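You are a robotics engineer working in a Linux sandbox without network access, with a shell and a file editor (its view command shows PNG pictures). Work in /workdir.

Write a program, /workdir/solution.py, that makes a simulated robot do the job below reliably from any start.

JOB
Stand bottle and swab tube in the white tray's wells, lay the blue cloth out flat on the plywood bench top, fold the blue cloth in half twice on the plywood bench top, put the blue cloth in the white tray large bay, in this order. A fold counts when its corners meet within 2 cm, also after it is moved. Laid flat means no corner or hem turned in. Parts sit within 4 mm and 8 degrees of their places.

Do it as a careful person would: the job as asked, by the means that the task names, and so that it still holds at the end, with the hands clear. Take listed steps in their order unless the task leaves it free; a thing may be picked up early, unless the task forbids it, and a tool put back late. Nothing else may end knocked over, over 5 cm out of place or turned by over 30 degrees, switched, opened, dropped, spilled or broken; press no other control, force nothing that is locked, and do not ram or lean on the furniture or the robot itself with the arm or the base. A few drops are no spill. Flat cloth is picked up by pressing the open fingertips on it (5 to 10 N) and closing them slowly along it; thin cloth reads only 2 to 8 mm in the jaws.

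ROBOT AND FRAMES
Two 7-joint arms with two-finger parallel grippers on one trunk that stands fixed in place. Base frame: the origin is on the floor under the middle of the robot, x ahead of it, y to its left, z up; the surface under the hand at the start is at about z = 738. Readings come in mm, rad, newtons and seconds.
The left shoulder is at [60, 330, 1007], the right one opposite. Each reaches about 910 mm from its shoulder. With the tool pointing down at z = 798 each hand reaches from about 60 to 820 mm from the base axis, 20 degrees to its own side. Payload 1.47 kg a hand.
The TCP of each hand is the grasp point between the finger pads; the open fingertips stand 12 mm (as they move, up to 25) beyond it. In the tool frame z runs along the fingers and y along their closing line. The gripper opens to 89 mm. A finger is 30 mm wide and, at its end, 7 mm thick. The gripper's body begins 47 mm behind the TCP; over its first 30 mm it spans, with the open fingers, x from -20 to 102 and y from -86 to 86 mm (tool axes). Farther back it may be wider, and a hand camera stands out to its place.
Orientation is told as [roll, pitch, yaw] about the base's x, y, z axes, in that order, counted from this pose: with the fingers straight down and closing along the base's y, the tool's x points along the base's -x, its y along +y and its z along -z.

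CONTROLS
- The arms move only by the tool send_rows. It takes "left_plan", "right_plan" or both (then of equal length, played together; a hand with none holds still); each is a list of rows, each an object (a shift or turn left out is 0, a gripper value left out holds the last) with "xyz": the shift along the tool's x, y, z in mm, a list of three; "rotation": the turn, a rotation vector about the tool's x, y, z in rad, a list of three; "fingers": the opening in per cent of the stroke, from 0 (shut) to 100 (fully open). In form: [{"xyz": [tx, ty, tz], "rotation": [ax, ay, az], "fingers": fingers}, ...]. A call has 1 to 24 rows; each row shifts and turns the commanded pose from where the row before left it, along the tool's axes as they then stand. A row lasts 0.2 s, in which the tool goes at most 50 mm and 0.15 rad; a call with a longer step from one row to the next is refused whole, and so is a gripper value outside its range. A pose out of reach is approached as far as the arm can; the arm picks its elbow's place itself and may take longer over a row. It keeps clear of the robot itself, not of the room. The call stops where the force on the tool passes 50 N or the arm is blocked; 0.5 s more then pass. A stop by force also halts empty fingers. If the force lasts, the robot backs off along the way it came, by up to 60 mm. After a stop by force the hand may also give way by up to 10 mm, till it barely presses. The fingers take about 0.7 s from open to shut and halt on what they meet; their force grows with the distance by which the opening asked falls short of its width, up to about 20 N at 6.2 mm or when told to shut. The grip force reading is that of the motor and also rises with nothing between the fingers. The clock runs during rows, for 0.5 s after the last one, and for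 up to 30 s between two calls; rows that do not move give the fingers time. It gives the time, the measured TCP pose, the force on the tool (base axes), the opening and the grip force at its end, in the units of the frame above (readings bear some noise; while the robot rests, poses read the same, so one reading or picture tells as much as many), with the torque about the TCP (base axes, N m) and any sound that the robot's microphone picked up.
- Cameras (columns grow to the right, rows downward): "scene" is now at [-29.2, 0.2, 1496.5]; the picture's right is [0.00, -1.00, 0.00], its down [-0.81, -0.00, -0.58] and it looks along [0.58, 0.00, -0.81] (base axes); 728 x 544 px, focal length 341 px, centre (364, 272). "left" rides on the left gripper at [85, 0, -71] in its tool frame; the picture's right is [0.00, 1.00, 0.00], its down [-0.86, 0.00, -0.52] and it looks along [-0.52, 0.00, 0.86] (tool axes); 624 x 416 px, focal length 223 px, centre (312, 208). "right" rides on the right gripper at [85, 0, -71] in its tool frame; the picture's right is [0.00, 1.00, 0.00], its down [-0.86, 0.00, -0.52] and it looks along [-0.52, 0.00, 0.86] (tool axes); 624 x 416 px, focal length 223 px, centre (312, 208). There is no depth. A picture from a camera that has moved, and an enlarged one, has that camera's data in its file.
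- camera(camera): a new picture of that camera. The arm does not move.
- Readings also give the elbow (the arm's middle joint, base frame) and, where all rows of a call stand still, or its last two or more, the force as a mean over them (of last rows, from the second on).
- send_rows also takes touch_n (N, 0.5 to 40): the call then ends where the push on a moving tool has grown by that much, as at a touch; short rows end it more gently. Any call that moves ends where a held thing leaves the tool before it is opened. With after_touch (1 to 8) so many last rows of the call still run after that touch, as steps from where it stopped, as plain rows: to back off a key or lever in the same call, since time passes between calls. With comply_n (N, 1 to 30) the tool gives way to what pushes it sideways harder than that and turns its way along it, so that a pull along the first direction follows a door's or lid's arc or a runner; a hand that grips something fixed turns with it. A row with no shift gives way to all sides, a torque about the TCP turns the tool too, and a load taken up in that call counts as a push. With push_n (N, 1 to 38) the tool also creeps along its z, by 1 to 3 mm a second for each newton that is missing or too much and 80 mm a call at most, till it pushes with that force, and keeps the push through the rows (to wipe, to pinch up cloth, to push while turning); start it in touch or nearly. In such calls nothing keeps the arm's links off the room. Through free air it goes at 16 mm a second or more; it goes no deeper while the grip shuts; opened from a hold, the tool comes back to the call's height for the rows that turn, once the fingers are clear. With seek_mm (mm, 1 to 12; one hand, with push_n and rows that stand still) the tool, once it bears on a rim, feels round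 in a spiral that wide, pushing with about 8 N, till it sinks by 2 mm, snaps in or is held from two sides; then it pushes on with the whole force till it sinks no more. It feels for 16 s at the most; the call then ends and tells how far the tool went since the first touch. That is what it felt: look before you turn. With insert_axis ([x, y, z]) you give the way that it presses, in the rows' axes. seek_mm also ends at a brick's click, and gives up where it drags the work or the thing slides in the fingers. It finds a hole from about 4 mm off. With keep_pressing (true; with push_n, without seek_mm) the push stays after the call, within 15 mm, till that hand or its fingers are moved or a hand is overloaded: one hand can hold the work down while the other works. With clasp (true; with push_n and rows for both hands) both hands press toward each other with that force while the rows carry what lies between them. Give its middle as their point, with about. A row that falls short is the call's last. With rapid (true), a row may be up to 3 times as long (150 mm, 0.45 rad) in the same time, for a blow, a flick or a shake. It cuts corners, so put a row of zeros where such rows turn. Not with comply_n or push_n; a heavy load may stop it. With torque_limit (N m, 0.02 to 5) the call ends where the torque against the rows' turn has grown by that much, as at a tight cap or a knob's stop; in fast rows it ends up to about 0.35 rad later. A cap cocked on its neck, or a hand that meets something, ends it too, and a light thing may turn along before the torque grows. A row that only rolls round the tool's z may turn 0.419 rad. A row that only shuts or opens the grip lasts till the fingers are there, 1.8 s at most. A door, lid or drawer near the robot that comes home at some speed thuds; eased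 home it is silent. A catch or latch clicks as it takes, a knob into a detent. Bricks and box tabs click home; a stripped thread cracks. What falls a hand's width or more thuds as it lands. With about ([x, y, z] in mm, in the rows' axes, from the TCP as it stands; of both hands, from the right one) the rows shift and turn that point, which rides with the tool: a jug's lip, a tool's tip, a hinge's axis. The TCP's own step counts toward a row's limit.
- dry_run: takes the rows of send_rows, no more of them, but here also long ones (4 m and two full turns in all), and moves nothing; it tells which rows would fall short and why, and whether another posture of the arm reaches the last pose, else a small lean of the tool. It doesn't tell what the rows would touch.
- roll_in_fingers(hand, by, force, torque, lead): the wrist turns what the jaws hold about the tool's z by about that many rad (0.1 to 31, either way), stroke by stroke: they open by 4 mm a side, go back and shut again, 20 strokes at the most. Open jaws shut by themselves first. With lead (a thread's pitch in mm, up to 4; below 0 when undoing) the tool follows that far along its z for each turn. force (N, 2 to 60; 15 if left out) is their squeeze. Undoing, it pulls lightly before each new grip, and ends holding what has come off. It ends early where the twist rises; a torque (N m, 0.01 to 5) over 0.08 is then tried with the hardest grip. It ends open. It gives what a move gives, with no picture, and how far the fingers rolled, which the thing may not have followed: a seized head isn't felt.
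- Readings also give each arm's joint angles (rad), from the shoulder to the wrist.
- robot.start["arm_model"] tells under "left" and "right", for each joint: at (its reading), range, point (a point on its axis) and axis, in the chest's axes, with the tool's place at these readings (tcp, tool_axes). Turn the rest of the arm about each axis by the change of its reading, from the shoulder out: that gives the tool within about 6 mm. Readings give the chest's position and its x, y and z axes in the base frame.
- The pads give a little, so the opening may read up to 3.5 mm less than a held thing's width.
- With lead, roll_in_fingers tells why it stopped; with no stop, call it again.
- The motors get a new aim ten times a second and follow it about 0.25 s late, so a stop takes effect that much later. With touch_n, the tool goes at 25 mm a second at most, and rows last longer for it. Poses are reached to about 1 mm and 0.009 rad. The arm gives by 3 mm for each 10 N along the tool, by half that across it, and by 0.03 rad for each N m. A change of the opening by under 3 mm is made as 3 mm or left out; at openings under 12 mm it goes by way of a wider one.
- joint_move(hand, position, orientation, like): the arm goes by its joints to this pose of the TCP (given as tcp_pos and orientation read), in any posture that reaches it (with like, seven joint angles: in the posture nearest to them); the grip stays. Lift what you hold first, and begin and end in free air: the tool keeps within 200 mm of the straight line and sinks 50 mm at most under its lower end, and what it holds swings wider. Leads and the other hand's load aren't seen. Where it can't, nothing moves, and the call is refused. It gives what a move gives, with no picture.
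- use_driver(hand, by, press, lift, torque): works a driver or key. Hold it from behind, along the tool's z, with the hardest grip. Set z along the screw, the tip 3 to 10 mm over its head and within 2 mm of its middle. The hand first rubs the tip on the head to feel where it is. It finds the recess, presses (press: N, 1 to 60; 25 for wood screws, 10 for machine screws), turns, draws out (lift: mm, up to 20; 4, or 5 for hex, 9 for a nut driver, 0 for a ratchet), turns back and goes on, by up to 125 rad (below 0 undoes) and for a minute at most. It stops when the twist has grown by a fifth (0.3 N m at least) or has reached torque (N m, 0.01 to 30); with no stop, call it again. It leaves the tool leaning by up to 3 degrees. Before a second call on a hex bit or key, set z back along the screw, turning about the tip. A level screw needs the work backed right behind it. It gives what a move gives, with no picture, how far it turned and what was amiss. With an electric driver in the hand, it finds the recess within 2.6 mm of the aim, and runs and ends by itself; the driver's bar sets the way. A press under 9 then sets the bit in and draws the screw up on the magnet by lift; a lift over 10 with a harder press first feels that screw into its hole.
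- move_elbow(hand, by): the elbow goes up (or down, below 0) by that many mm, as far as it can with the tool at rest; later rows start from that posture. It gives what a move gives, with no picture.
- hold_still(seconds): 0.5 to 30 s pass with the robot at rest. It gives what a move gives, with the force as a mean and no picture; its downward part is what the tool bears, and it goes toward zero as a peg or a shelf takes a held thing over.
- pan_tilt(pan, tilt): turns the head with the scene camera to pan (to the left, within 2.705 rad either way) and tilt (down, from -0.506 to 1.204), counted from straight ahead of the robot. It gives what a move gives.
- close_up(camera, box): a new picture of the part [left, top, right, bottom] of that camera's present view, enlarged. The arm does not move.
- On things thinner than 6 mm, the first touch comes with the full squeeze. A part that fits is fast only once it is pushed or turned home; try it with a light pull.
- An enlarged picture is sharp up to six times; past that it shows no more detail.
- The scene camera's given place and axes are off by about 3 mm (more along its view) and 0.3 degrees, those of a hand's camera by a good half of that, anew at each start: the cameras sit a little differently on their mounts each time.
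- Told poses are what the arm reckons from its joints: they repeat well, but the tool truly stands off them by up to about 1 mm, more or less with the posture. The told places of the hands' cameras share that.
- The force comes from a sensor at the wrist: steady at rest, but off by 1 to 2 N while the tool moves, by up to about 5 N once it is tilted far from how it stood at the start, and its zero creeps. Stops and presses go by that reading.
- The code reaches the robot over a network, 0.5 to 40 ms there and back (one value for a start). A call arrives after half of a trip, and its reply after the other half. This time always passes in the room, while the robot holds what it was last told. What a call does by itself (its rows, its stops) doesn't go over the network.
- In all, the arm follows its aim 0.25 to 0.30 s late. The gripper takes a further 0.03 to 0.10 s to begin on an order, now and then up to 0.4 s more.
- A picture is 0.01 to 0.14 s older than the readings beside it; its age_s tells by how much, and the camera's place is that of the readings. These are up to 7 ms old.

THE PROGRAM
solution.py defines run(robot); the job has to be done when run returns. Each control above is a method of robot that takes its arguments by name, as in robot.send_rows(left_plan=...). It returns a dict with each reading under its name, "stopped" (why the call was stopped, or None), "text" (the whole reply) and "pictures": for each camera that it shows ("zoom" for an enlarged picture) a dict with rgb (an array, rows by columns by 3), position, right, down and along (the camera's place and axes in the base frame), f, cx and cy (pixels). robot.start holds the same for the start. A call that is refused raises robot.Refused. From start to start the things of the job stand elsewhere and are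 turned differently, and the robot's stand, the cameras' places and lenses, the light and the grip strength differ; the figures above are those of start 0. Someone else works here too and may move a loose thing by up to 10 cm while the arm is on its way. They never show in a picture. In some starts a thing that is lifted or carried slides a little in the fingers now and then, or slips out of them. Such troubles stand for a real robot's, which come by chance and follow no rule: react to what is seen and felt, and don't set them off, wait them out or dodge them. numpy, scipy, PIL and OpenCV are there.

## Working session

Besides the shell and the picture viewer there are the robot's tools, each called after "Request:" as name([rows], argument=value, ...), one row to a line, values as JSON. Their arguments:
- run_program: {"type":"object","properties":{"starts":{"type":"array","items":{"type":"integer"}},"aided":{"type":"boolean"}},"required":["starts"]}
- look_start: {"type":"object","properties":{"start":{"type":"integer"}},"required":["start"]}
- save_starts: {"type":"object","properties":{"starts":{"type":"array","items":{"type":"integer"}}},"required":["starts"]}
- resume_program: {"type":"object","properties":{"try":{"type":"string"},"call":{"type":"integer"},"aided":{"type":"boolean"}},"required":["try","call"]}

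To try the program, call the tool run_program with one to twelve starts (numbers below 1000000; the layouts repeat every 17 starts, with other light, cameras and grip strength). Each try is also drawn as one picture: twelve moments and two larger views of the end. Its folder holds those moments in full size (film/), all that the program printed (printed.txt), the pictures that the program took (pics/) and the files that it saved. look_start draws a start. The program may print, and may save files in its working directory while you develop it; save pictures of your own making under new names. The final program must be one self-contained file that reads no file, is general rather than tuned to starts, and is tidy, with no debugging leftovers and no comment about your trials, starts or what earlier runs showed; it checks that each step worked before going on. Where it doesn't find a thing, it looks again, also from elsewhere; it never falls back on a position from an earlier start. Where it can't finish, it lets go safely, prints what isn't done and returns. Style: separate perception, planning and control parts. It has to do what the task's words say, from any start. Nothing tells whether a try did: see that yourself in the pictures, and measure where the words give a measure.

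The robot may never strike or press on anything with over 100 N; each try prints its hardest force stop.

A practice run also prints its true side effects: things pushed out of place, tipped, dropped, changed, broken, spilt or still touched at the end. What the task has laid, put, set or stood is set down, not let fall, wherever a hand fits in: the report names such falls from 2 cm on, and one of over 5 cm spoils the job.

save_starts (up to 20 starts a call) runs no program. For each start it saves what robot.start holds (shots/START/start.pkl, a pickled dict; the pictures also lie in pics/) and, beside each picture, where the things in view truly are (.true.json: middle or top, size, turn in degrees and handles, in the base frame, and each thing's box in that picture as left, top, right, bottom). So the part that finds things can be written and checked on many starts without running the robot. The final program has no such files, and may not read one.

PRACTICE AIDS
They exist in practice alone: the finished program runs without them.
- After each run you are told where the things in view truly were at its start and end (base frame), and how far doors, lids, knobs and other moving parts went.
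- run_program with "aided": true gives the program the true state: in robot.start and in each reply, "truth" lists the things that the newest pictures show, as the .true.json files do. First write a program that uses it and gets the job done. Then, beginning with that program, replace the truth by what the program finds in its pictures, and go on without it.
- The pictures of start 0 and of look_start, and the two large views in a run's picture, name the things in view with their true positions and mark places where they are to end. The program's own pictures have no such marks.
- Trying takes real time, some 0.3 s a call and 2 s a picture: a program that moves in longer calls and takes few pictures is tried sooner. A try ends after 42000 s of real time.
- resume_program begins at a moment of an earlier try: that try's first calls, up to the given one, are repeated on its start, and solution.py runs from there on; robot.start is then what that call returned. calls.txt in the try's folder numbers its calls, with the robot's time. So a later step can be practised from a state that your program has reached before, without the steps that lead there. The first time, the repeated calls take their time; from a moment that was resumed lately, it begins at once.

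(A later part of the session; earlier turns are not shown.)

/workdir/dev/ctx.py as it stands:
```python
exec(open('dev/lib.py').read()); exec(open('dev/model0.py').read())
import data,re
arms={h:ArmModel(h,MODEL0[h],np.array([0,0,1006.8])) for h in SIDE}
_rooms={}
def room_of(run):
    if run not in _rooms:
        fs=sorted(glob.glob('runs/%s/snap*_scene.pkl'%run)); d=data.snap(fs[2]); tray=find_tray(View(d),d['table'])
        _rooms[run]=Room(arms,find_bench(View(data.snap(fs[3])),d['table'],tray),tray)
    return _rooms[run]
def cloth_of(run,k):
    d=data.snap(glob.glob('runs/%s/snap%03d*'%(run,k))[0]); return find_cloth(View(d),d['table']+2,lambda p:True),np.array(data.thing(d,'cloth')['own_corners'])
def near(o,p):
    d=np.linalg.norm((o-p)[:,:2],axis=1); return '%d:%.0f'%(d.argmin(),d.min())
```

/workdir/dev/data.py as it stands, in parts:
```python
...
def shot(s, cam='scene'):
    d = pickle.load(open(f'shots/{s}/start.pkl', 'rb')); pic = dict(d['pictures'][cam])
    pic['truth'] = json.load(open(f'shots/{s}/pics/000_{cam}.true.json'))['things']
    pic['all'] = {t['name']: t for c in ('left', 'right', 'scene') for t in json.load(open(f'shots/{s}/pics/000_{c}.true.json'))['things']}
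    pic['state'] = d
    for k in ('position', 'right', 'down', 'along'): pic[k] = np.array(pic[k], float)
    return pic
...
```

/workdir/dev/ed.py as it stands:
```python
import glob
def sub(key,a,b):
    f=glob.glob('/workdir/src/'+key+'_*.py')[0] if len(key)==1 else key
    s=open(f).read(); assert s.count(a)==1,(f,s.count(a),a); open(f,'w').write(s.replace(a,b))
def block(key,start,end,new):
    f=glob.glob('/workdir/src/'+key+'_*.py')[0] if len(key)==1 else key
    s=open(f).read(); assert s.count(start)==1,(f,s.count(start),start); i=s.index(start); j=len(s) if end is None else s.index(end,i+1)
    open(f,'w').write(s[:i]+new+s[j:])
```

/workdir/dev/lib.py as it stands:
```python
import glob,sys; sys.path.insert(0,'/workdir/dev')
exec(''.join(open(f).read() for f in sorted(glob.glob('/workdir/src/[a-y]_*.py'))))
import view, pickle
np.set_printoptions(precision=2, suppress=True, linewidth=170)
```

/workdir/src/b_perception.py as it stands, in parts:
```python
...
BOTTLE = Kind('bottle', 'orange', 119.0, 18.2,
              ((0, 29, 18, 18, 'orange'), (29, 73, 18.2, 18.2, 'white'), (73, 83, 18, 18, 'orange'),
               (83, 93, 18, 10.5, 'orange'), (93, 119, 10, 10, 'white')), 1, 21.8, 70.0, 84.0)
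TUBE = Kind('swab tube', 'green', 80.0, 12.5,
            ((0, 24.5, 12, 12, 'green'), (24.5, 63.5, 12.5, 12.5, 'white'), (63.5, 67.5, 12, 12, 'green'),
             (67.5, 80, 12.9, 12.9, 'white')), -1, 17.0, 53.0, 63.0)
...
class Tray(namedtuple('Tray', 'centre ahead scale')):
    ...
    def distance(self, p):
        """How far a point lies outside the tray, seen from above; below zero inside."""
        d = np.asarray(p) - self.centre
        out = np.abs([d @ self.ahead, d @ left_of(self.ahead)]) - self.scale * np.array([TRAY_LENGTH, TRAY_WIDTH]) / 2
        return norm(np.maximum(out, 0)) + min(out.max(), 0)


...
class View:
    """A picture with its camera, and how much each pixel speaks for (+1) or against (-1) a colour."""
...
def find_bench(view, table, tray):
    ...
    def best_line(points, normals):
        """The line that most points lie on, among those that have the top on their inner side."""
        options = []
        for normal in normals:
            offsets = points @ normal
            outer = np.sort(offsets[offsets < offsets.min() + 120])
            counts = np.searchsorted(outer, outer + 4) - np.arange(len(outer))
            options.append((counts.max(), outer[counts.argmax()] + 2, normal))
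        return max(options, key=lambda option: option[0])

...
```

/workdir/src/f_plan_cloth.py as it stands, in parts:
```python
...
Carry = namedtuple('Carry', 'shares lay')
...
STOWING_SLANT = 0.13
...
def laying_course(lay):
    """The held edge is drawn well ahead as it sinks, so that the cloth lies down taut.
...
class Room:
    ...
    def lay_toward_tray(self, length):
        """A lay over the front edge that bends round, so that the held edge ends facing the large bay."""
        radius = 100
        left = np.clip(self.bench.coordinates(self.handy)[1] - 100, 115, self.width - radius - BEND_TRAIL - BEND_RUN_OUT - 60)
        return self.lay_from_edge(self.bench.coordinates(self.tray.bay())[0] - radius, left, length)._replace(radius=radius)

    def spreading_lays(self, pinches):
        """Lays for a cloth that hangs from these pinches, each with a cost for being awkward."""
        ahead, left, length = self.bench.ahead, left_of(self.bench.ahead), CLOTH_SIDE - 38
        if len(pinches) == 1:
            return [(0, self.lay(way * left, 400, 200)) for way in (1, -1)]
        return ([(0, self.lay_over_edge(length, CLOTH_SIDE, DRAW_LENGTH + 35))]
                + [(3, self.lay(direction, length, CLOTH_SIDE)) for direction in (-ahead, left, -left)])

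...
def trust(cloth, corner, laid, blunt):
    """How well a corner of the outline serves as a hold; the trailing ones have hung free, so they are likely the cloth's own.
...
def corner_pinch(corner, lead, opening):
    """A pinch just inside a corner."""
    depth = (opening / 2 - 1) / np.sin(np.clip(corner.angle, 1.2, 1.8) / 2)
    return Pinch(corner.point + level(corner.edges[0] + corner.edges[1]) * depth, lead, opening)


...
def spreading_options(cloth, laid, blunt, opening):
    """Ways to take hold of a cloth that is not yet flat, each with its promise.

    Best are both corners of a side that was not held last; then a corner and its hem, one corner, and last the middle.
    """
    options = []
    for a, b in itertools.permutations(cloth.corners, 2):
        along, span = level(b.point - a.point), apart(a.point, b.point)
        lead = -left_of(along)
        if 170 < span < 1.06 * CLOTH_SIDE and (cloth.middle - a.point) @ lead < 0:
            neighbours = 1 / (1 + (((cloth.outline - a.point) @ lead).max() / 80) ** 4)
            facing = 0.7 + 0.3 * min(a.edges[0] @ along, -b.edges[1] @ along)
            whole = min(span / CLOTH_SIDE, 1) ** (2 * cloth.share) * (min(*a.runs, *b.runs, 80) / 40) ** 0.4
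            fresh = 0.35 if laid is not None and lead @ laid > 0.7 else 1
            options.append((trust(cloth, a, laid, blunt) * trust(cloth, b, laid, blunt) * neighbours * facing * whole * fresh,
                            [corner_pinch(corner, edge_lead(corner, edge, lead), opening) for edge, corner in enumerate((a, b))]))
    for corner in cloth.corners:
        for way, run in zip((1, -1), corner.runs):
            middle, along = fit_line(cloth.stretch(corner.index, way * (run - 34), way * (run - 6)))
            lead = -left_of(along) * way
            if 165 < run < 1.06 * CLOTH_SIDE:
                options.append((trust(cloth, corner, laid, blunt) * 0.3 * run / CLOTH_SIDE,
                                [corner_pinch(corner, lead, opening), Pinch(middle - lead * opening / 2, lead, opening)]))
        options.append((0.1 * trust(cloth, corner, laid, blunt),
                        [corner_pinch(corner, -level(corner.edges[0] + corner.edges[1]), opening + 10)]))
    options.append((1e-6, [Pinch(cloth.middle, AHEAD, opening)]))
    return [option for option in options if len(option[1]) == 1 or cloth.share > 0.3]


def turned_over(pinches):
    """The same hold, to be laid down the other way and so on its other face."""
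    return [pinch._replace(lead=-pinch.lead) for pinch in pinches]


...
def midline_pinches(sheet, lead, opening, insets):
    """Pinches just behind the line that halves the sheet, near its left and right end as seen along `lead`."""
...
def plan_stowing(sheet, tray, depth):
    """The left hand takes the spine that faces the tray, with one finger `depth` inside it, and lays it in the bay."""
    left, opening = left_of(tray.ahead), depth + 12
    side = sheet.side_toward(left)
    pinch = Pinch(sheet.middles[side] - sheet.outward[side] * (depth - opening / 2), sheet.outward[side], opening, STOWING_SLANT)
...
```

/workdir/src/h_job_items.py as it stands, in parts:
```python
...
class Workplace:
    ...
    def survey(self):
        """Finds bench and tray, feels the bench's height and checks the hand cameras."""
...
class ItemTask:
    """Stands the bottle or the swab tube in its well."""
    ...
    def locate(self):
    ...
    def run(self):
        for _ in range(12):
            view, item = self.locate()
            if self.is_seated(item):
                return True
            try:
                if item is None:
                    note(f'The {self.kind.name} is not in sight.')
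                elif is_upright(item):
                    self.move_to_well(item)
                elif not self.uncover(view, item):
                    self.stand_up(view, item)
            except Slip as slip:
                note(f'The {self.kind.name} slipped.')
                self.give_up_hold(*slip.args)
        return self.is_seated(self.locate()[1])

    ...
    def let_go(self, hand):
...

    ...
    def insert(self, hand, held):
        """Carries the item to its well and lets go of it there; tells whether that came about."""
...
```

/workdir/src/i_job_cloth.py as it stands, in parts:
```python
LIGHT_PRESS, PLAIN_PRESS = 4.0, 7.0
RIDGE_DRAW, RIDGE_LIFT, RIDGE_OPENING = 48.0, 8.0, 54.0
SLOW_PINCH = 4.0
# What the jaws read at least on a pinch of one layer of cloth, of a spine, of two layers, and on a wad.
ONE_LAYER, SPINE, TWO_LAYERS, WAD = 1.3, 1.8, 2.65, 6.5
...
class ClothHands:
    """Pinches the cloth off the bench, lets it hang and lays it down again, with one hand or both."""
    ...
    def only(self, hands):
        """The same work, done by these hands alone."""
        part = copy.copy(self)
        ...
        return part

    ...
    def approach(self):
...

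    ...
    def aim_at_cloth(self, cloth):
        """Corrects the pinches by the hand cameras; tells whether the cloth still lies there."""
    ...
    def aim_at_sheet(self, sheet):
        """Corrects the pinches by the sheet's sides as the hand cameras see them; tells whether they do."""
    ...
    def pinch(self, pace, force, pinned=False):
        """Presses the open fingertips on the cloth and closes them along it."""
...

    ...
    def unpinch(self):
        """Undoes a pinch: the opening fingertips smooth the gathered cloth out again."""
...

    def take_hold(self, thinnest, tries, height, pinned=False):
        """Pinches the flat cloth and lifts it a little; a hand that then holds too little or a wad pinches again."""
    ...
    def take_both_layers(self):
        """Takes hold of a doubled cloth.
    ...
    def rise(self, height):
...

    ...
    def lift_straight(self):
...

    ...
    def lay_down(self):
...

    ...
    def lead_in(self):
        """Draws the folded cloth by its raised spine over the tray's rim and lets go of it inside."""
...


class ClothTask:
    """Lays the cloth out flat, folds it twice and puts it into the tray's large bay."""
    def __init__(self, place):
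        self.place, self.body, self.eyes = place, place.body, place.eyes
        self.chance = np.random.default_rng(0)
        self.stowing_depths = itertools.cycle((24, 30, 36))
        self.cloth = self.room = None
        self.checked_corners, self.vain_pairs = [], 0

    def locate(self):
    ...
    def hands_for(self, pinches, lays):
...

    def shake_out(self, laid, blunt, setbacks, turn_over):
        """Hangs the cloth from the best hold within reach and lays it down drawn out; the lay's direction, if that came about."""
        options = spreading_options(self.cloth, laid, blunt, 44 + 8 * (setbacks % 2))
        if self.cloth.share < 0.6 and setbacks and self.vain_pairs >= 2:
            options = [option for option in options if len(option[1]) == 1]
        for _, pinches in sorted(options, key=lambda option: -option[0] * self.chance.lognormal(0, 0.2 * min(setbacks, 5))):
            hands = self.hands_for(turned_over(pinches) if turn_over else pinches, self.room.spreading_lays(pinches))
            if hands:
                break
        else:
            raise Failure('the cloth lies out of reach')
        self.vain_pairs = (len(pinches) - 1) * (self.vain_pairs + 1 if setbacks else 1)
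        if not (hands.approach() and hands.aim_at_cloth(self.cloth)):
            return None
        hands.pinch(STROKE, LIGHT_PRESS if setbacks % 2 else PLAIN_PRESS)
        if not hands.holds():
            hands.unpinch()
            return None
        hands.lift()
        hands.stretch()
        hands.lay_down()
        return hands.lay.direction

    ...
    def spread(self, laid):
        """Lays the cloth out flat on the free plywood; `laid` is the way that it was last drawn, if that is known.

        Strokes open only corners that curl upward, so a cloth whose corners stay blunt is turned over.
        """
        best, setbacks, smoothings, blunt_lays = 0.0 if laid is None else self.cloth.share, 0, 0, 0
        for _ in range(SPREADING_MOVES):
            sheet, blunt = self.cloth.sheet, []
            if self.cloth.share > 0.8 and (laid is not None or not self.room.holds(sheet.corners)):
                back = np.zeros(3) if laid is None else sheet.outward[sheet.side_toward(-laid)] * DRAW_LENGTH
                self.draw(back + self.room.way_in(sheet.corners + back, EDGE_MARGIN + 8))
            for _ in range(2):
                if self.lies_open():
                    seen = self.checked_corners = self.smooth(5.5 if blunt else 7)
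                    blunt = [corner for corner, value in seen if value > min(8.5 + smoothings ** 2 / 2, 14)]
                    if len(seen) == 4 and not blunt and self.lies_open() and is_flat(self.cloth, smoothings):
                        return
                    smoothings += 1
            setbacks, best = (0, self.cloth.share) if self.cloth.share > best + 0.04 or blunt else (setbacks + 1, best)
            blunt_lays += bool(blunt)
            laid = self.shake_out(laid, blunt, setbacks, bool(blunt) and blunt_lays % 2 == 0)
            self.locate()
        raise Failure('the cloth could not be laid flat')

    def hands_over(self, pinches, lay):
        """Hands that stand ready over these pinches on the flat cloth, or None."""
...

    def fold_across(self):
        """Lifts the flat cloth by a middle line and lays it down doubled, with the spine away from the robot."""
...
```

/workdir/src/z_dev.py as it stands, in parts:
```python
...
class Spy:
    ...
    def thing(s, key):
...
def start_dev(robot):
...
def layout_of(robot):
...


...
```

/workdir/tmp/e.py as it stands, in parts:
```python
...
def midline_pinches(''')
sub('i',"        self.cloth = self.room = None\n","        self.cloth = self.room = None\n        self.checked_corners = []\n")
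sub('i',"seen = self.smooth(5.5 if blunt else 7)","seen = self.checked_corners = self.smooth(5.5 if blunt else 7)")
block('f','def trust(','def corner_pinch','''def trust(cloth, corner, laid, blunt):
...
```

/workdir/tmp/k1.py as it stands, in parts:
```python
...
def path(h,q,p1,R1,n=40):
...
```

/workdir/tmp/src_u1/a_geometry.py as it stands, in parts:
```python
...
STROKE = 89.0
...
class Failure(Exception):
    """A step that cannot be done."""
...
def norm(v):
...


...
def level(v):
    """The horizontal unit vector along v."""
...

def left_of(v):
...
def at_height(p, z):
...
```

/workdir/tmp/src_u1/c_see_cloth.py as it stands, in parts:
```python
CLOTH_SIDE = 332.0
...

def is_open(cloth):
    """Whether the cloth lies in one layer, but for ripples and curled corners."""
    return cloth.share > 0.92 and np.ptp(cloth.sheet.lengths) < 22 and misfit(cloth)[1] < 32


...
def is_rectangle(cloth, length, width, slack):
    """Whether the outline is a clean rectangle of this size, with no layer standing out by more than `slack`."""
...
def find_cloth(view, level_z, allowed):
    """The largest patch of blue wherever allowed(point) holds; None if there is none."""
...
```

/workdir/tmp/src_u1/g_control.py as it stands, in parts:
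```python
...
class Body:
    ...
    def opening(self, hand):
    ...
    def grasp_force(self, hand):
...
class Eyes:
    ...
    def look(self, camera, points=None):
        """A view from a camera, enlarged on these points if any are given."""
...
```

```bash
cd /workdir && python - <<'E'
import sys; sys.path.insert(0,'dev')
from ed import *
block('i',"    def shake_out(self, laid, blunt, setbacks, turn_over):","        if not (hands.approach() and hands.aim_at_cloth(self.cloth)):\n            return None",'''    def hands_to_spread(self, pinches, turn_over):
        """Hands for a hold. Turning the cloth over leaves the held hem turned in, which matters once it is half open."""
        lays = self.room.spreading_lays(pinches)
        ways = [(pinches, [(cost, lay) for cost, lay in lays if not cost or self.cloth.share > HALF_OPEN]),
                (turned_over(pinches), lays)]
        return next(filter(None, (self.hands_for(*way) for way in ways[::-1 if turn_over else 1])), None)

    def shake_out(self, laid, blunt, vain, turn_over):
        """Hangs the cloth from the best hold within reach and lays it down drawn out; the lay's direction, or None.

        `vain` lists with how many hands the moves since the last gain were made; this one is added.
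        """
        def promise(option):
            stale = vain.count(len(option[1])) * (self.cloth.share < HALF_OPEN)
            return option[0] * 0.35 ** stale * self.chance.lognormal(0, 0.15 * min(len(vain), 5))

        options = spreading_options(self.cloth, laid, blunt, 44 + 8 * (len(vain) % 2))
        for _, pinches in sorted(options, key=promise, reverse=True):
            hands = self.hands_to_spread(pinches, turn_over)
            if hands:
                break
        else:
            raise Failure('the cloth lies out of reach')
        vain.append(len(pinches))
''')
sub('i',"hands.pinch(STROKE, LIGHT_PRESS if setbacks % 2 else PLAIN_PRESS)","hands.pinch(STROKE, PLAIN_PRESS if len(vain) % 2 else LIGHT_PRESS)")
sub('i',"        self.checked_corners, self.vain_pairs = [], 0\n","        self.checked_corners = []\n")
sub('i',"best, setbacks, smoothings, blunt_lays = 0.0 if laid is None else self.cloth.share, 0, 0, 0","best, vain, smoothings, blunt_lays = 0.0, [], 0, 0")
block('i',"            setbacks, best = (0, self.cloth.share)","            self.locate()\n        raise",'''            if blunt or not -0.25 < self.cloth.share - best < 0.04:
                best, vain = self.cloth.share, []
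            blunt_lays += bool(blunt)
            laid = self.shake_out(laid, blunt, vain, bool(blunt) and blunt_lays % 2 == 0)
''')
sub('i',"SLOW_PINCH = 4.0","SLOW_PINCH = 4.0\nHALF_OPEN = 0.6")
sub('f',"""        options.append((0.1 * trust(cloth, corner, laid, blunt),
                        [corner_pinch(corner, -level(corner.edges[0] + corner.edges[1]), opening + 10)]))
""","""        lead = -level(corner.edges[0] + corner.edges[1])
        options.append((0.1 * trust(cloth, corner, laid, blunt) * fresh(lead), [corner_pinch(corner, lead, opening + 10)]))
""")
sub('f',"""            fresh = 0.35 if laid is not None and lead @ laid > 0.7 else 1
            options.append((trust(cloth, a, laid, blunt) * trust(cloth, b, laid, blunt) * neighbours * facing * whole * fresh,
""","""            both = trust(cloth, a, laid, blunt) * trust(cloth, b, laid, blunt)
            options.append((both * neighbours * facing * whole * fresh(lead),
""")
sub('f',"""    options = []
    for a, b in itertools.permutations(cloth.corners, 2):""","""    def fresh(lead):
        return 0.35 if laid is not None and lead @ laid > 0.7 else 1

    options = []
    for a, b in itertools.permutations(cloth.corners, 2):""")
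sub('f',"if len(option[1]) == 1 or cloth.share > 0.3]","if len(option[1]) == 1 or not is_heap(cloth)]")
sub('c','''def is_open(cloth):''','''def is_heap(cloth):
    """Whether the cloth is too compact for two hands."""
    return cloth.share < 0.3 and np.linalg.norm(cloth.outline - cloth.middle, axis=1).max() < 0.5 * CLOTH_SIDE


def is_open(cloth):''')
E
cat > dev/ridge.py <<'E'
import glob,re,sys
for f in sorted(glob.glob('runs/%s*/log.txt'%sys.argv[1])):
    for part in open(f).read().split(' fold2 ')[1:]:
        part=part.split('>> state')[0]
        if 'say e' not in part: continue
        L=re.findall(r"(left|right) \[\S+ \S+ (\S+)\] F .* o (\S+) (\S+) q",part.split('say e')[1]); h=L[0][0]; out=[]
        for a in L:
            if a[0]!=h: break
            if float(a[2])<25: out.append('%s/%.0f'%(a[2],float(a[3])))
        print(f[5:8]+f[14:-8],h[0],*out,end='; ')
E
python dev/ridge.py '07[36]'; python - <<'E'
exec(open('/workdir/dev/ctx.py').read())
r=[]
for s in range(17):
    p=data.shot(s); c=find_cloth(View(p),740,lambda p:p[0]<800); r.append((round(c.share,2),round(np.linalg.norm(c.outline-c.middle,axis=1).max())))
print('\n',r)
for k in (80,83,86,89): c,o=cloth_of('076_start221',k); print(c.share,np.linalg.norm(c.outline-c.middle,axis=1).max())
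E
python dev/view.py 4 330 $(for r in 203 212; do grep -B1 "say e" runs/076_start$r/log.txt | grep -o "snap [0-9]*" | awk -v r=$r 'NR%3==0{printf "runs/076_start%s/snap%03d_* ",r,$2; if(r==203) printf "runs/076_start%s/snap%03d_* ",r,$2+2}'; done)
```

```text
073100 l 3.5/28 3.5/28; 073110 l 2.8/28 2.8/28; 073118 l 3.5/28 3.5/28; 073120 l 3.7/28 3.7/28; 073122 l 3.7/28 3.7/28; 073124 l 3.0/21 3.0/21; 073129 l 3.7/27 3.7/27; 073132 l 3.1/27 3.1/28; 073142 l 2.7/28 2.7/28; 073147 l 3.6/28 3.6/28; 073155 l 3.2/25 3.2/25; 07355 l 3.1/28 3.1/28; 076203 l 1.2/27 1.6/28 2.0/26 2.0/28; 076203 l 2.0/28 2.0/28 2.0/28 11.7/28; 076204 l 3.2/28 3.2/28; 076211 l 4.0/28 4.0/28; 076212 l 3.6/28 3.6/27; 076213 l 3.1/28 3.1/28; 076215 l 3.3/28 3.3/28; 076216 l 3.0/21 3.0/21; 076216 l 4.1/21 4.1/21; 
 [(0.25, 124), (0.24, 123), (0.25, 127), (0.23, 120), (0.25, 122), (0.24, 123), (0.25, 125), (0.25, 123), (0.23, 123), (0.26, 131), (0.24, 125), (0.24, 122), (0.25, 123), (0.22, 115), (0.23, 121), (0.24, 124), (0.25, 126)]
0.21857041846418745 163.82458889418945
0.24539483084140343 159.39244282914038
0.25801738067588603 163.13110978948882
0.2746051623344854 165.89614493653482
```

View /workdir/tmp/a.png

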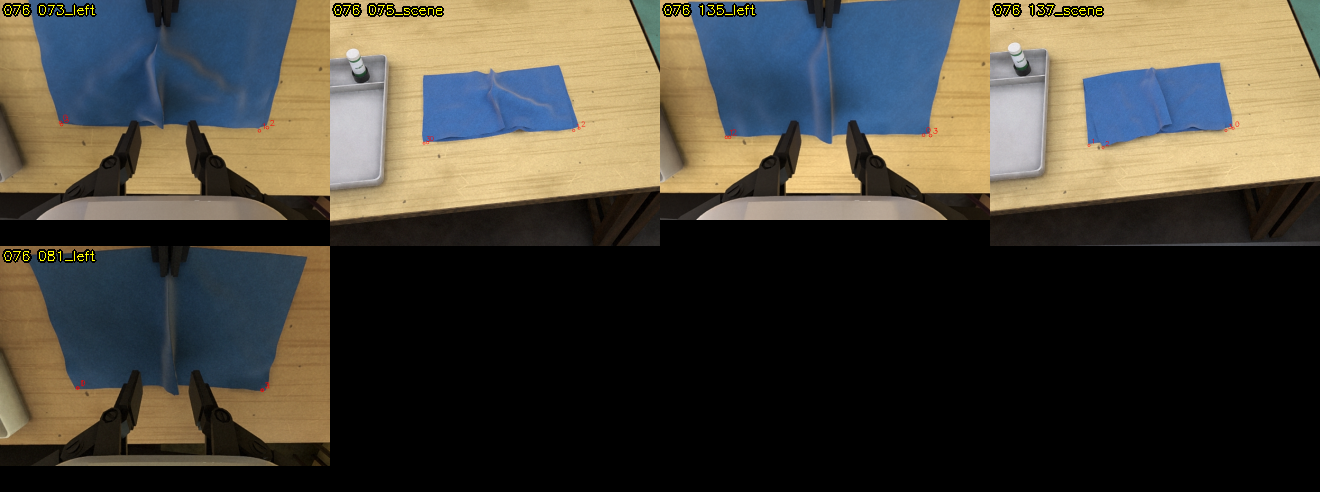

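```bash
cd /workdir && cat > dev/ridge2.py <<'E'
import glob,re,sys
rows=[]
for f in sorted(glob.glob('runs/%s*/log.txt'%sys.argv[1])):
    for part in open(f).read().split(' fold2 ')[1:]:
        g=re.search(r"say G2=(\d+)",part.split('>> #')[0]); part=part.split('>> state')[0]
        if 'say e' not in part or 'say o' not in part: continue
        pre=part.split('say o')[0]; sp=re.findall(r"(left|right) \[\S+ \S+ (\S+)\] F .* o (\S+) (\S+) q",pre)[-1]
        un=re.findall(r"un\(\w(\S+)\)",pre)
        L=re.findall(r"(left|right) \[\S+ \S+ (\S+)\] F .* o (\S+) (\S+) q",part.split('say e')[1])
        if not L: continue
        h=L[0][0]; out=[]
        for a in L:
            if a[0]!=h: break
            if float(a[2])<25: out.append(a[2])
        rows.append((float(sp[2]),'%s/%.0f%s n%d %s'%(sp[2],float(sp[3]),un or '',len(out)-bool(g),'G'+g.group(1) if g else 'FAIL')))
print(*[r[1] for r in sorted(rows)],sep='; ')
E
python dev/ridge2.py '0[67]'
```

```text
1.6/28 n2 G209; 2.0/6 n1 G18; 2.0/6 n4 FAIL; 2.0/8 n2 G19; 2.3/28 n2 G25; 2.3/4 n1 G21; 2.3/4 n4 FAIL; 2.4/28 n2 G17; 2.5/6 n4 FAIL; 2.6/28 n1 G11; 2.7/23 n2 G17; 2.7/27 n2 G22; 2.8/28 n1 G14; 2.8/28 n1 G14; 2.8/28 n1 G18; 2.8/28 n1 G4; 2.8/28 n2 G12; 2.8/28 n2 G14; 2.8/28 n2 G18; 2.8/28 n2 G21; 2.8/28 n7 FAIL; 2.9/27 n1 G17; 2.9/28 n1 G12; 2.9/28 n1 G19; 2.9/28 n2 G20; 3.0/21 n1 G21; 3.2/11 n2 G45; 3.2/20 n1 G12; 3.2/21 n2 G7; 3.2/28 n1 G10; 3.4/10 n2 G20; 3.5/10 n2 G18; 3.5/11 n2 G18; 3.5/8 n1 G12; 3.5/9 n1 G13; 3.6/10 n1 G5; 3.6/5 n1 G17; 3.6/6 n1 G139; 3.6/7 n1 G12; 3.6/8 n3 G21; 3.6/8['1.6'] n1 G58; 3.6/9 n1 G19; 3.7/9 n1 G23; 3.7/9 n1 G9; 3.9/10 n1 G11; 3.9/10 n1 G12; 3.9/7 n2 G16; 3.9/9 n1 G8; 4.0/10 n1 G12; 4.0/10 n2 G13; 4.0/6 n7 FAIL; 4.0/7 n1 G16; 4.0/7 n2 G19; 4.0/8 n1 G133; 4.0/8 n1 G8; 4.0/9 n1 G11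; 4.0/9 n1 G8; 4.0/9 n2 G21; 4.0/9 n2 G22; 4.0/9 n2 G8; 4.1/5 n1 G10; 4.1/6 n1 G10; 4.1/7 n1 G11; 4.1/8 n1 G23; 4.3/6 n1 G13; 4.3/7 n1 G12; 4.4/7 n1 G14; 4.5/8 n1 G8
```

```bash
cd /workdir && sed -i 's/max() < 0.5 \* CLOTH_SIDE/max() < 0.45 * CLOTH_SIDE/' src/c_see_cloth.py && cat > dev/x31.py <<'E'
SPREADING_MOVES = 16
def run(robot):
    global STOWING_SLANT
    spy, place = start_dev(robot); body = place.body; n = layout_of(robot)
    place.survey()
    for kind in (BOTTLE, TUBE): ItemTask(place, kind).run() or print('ITEMFAIL')
    task = ClothTask(place); task.locate(); left = left_of(place.bench.ahead)
    def own(): return np.array(spy.thing('cloth')['own_corners'])
    def offs():
        q = own()[np.argsort(spy.layer)]; q = q[1:] - q[0]; return np.r_[-q @ left, q @ left_of(left)]
    task.spread(None); task.fold_across(); task.locate()
    if not is_rectangle(task.cloth, 332, 166, 16): return
    INS = (20, 16, 12)
    for k in range(3):
        inset = INS[(n + k) % 3]
        hands = task.hands_over(midline_pinches(task.cloth.sheet, left, 48, (22, inset)), task.room.lay_toward_tray(CLOTH_SIDE / 2 - 26))
        print('\n I%d' % inset, end=' ')
        if not hands: task.locate(); continue
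        if k == 2:
            if hands.take_both_layers(): hands.lift_straight(); hands.lay_down()
        else:
            h = min(hands.shares, key=lambda h: hands.shares[h].side); spine = hands.only([h]); hands.rise(-40)
            spine.pinch(SLOW_PINCH, PLAIN_PRESS); print('%.1f/%.0f' % (body.opening(h), body.grasp_force(h)), end=' '); spine.unpinch(); spy.pending = 1
        task.locate()
    if not is_rectangle(task.cloth, 168, 168, 25): return
    for k in range(6):
        before = offs(); STOWING_SLANT = (0.13, 0.2, 0.27)[(n + k + 1) % 3]
        if not is_rectangle(task.cloth, 168, 168, 25): break
        carry = plan_stowing(task.cloth.sheet, place.tray, 24); sh = carry.shares['left']
        last = k == 5 or place.tray.distance(sh.pinch.point) < 80
        lay = carry.lay if last else carry.lay._replace(end=at_height(sh.pinch.point - left * 5, body.table))
        hands = ClothHands(place, Carry({'left': sh}, lay))
        print('\n T', STOWING_SLANT, end=' ')
        if not (hands.approach() and hands.aim_at_sheet(task.cloth.sheet)): break
        if hands.take_hold(TWO_LAYERS, 1, 20, True):
            print('%.0fN' % body.grasp_force('left'), end=' '); spy.tag = '_w'; place.eyes.look('left'); spy.tag = ''
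            if last: hands.lead_in()
            else: hands.carry(laying_course(lay)[-1:], 15); hands.let_go(28)
        task.locate(); print('d%.0f' % np.abs(offs() - before).max(), end=' ')
        if last: break
plain_run = run
def run(robot):
    try: plain_run(robot)
    except Exception: print(traceback.format_exc()[-200:])
E
sh dev/mk.sh x31
```

```text
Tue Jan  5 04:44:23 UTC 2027
```

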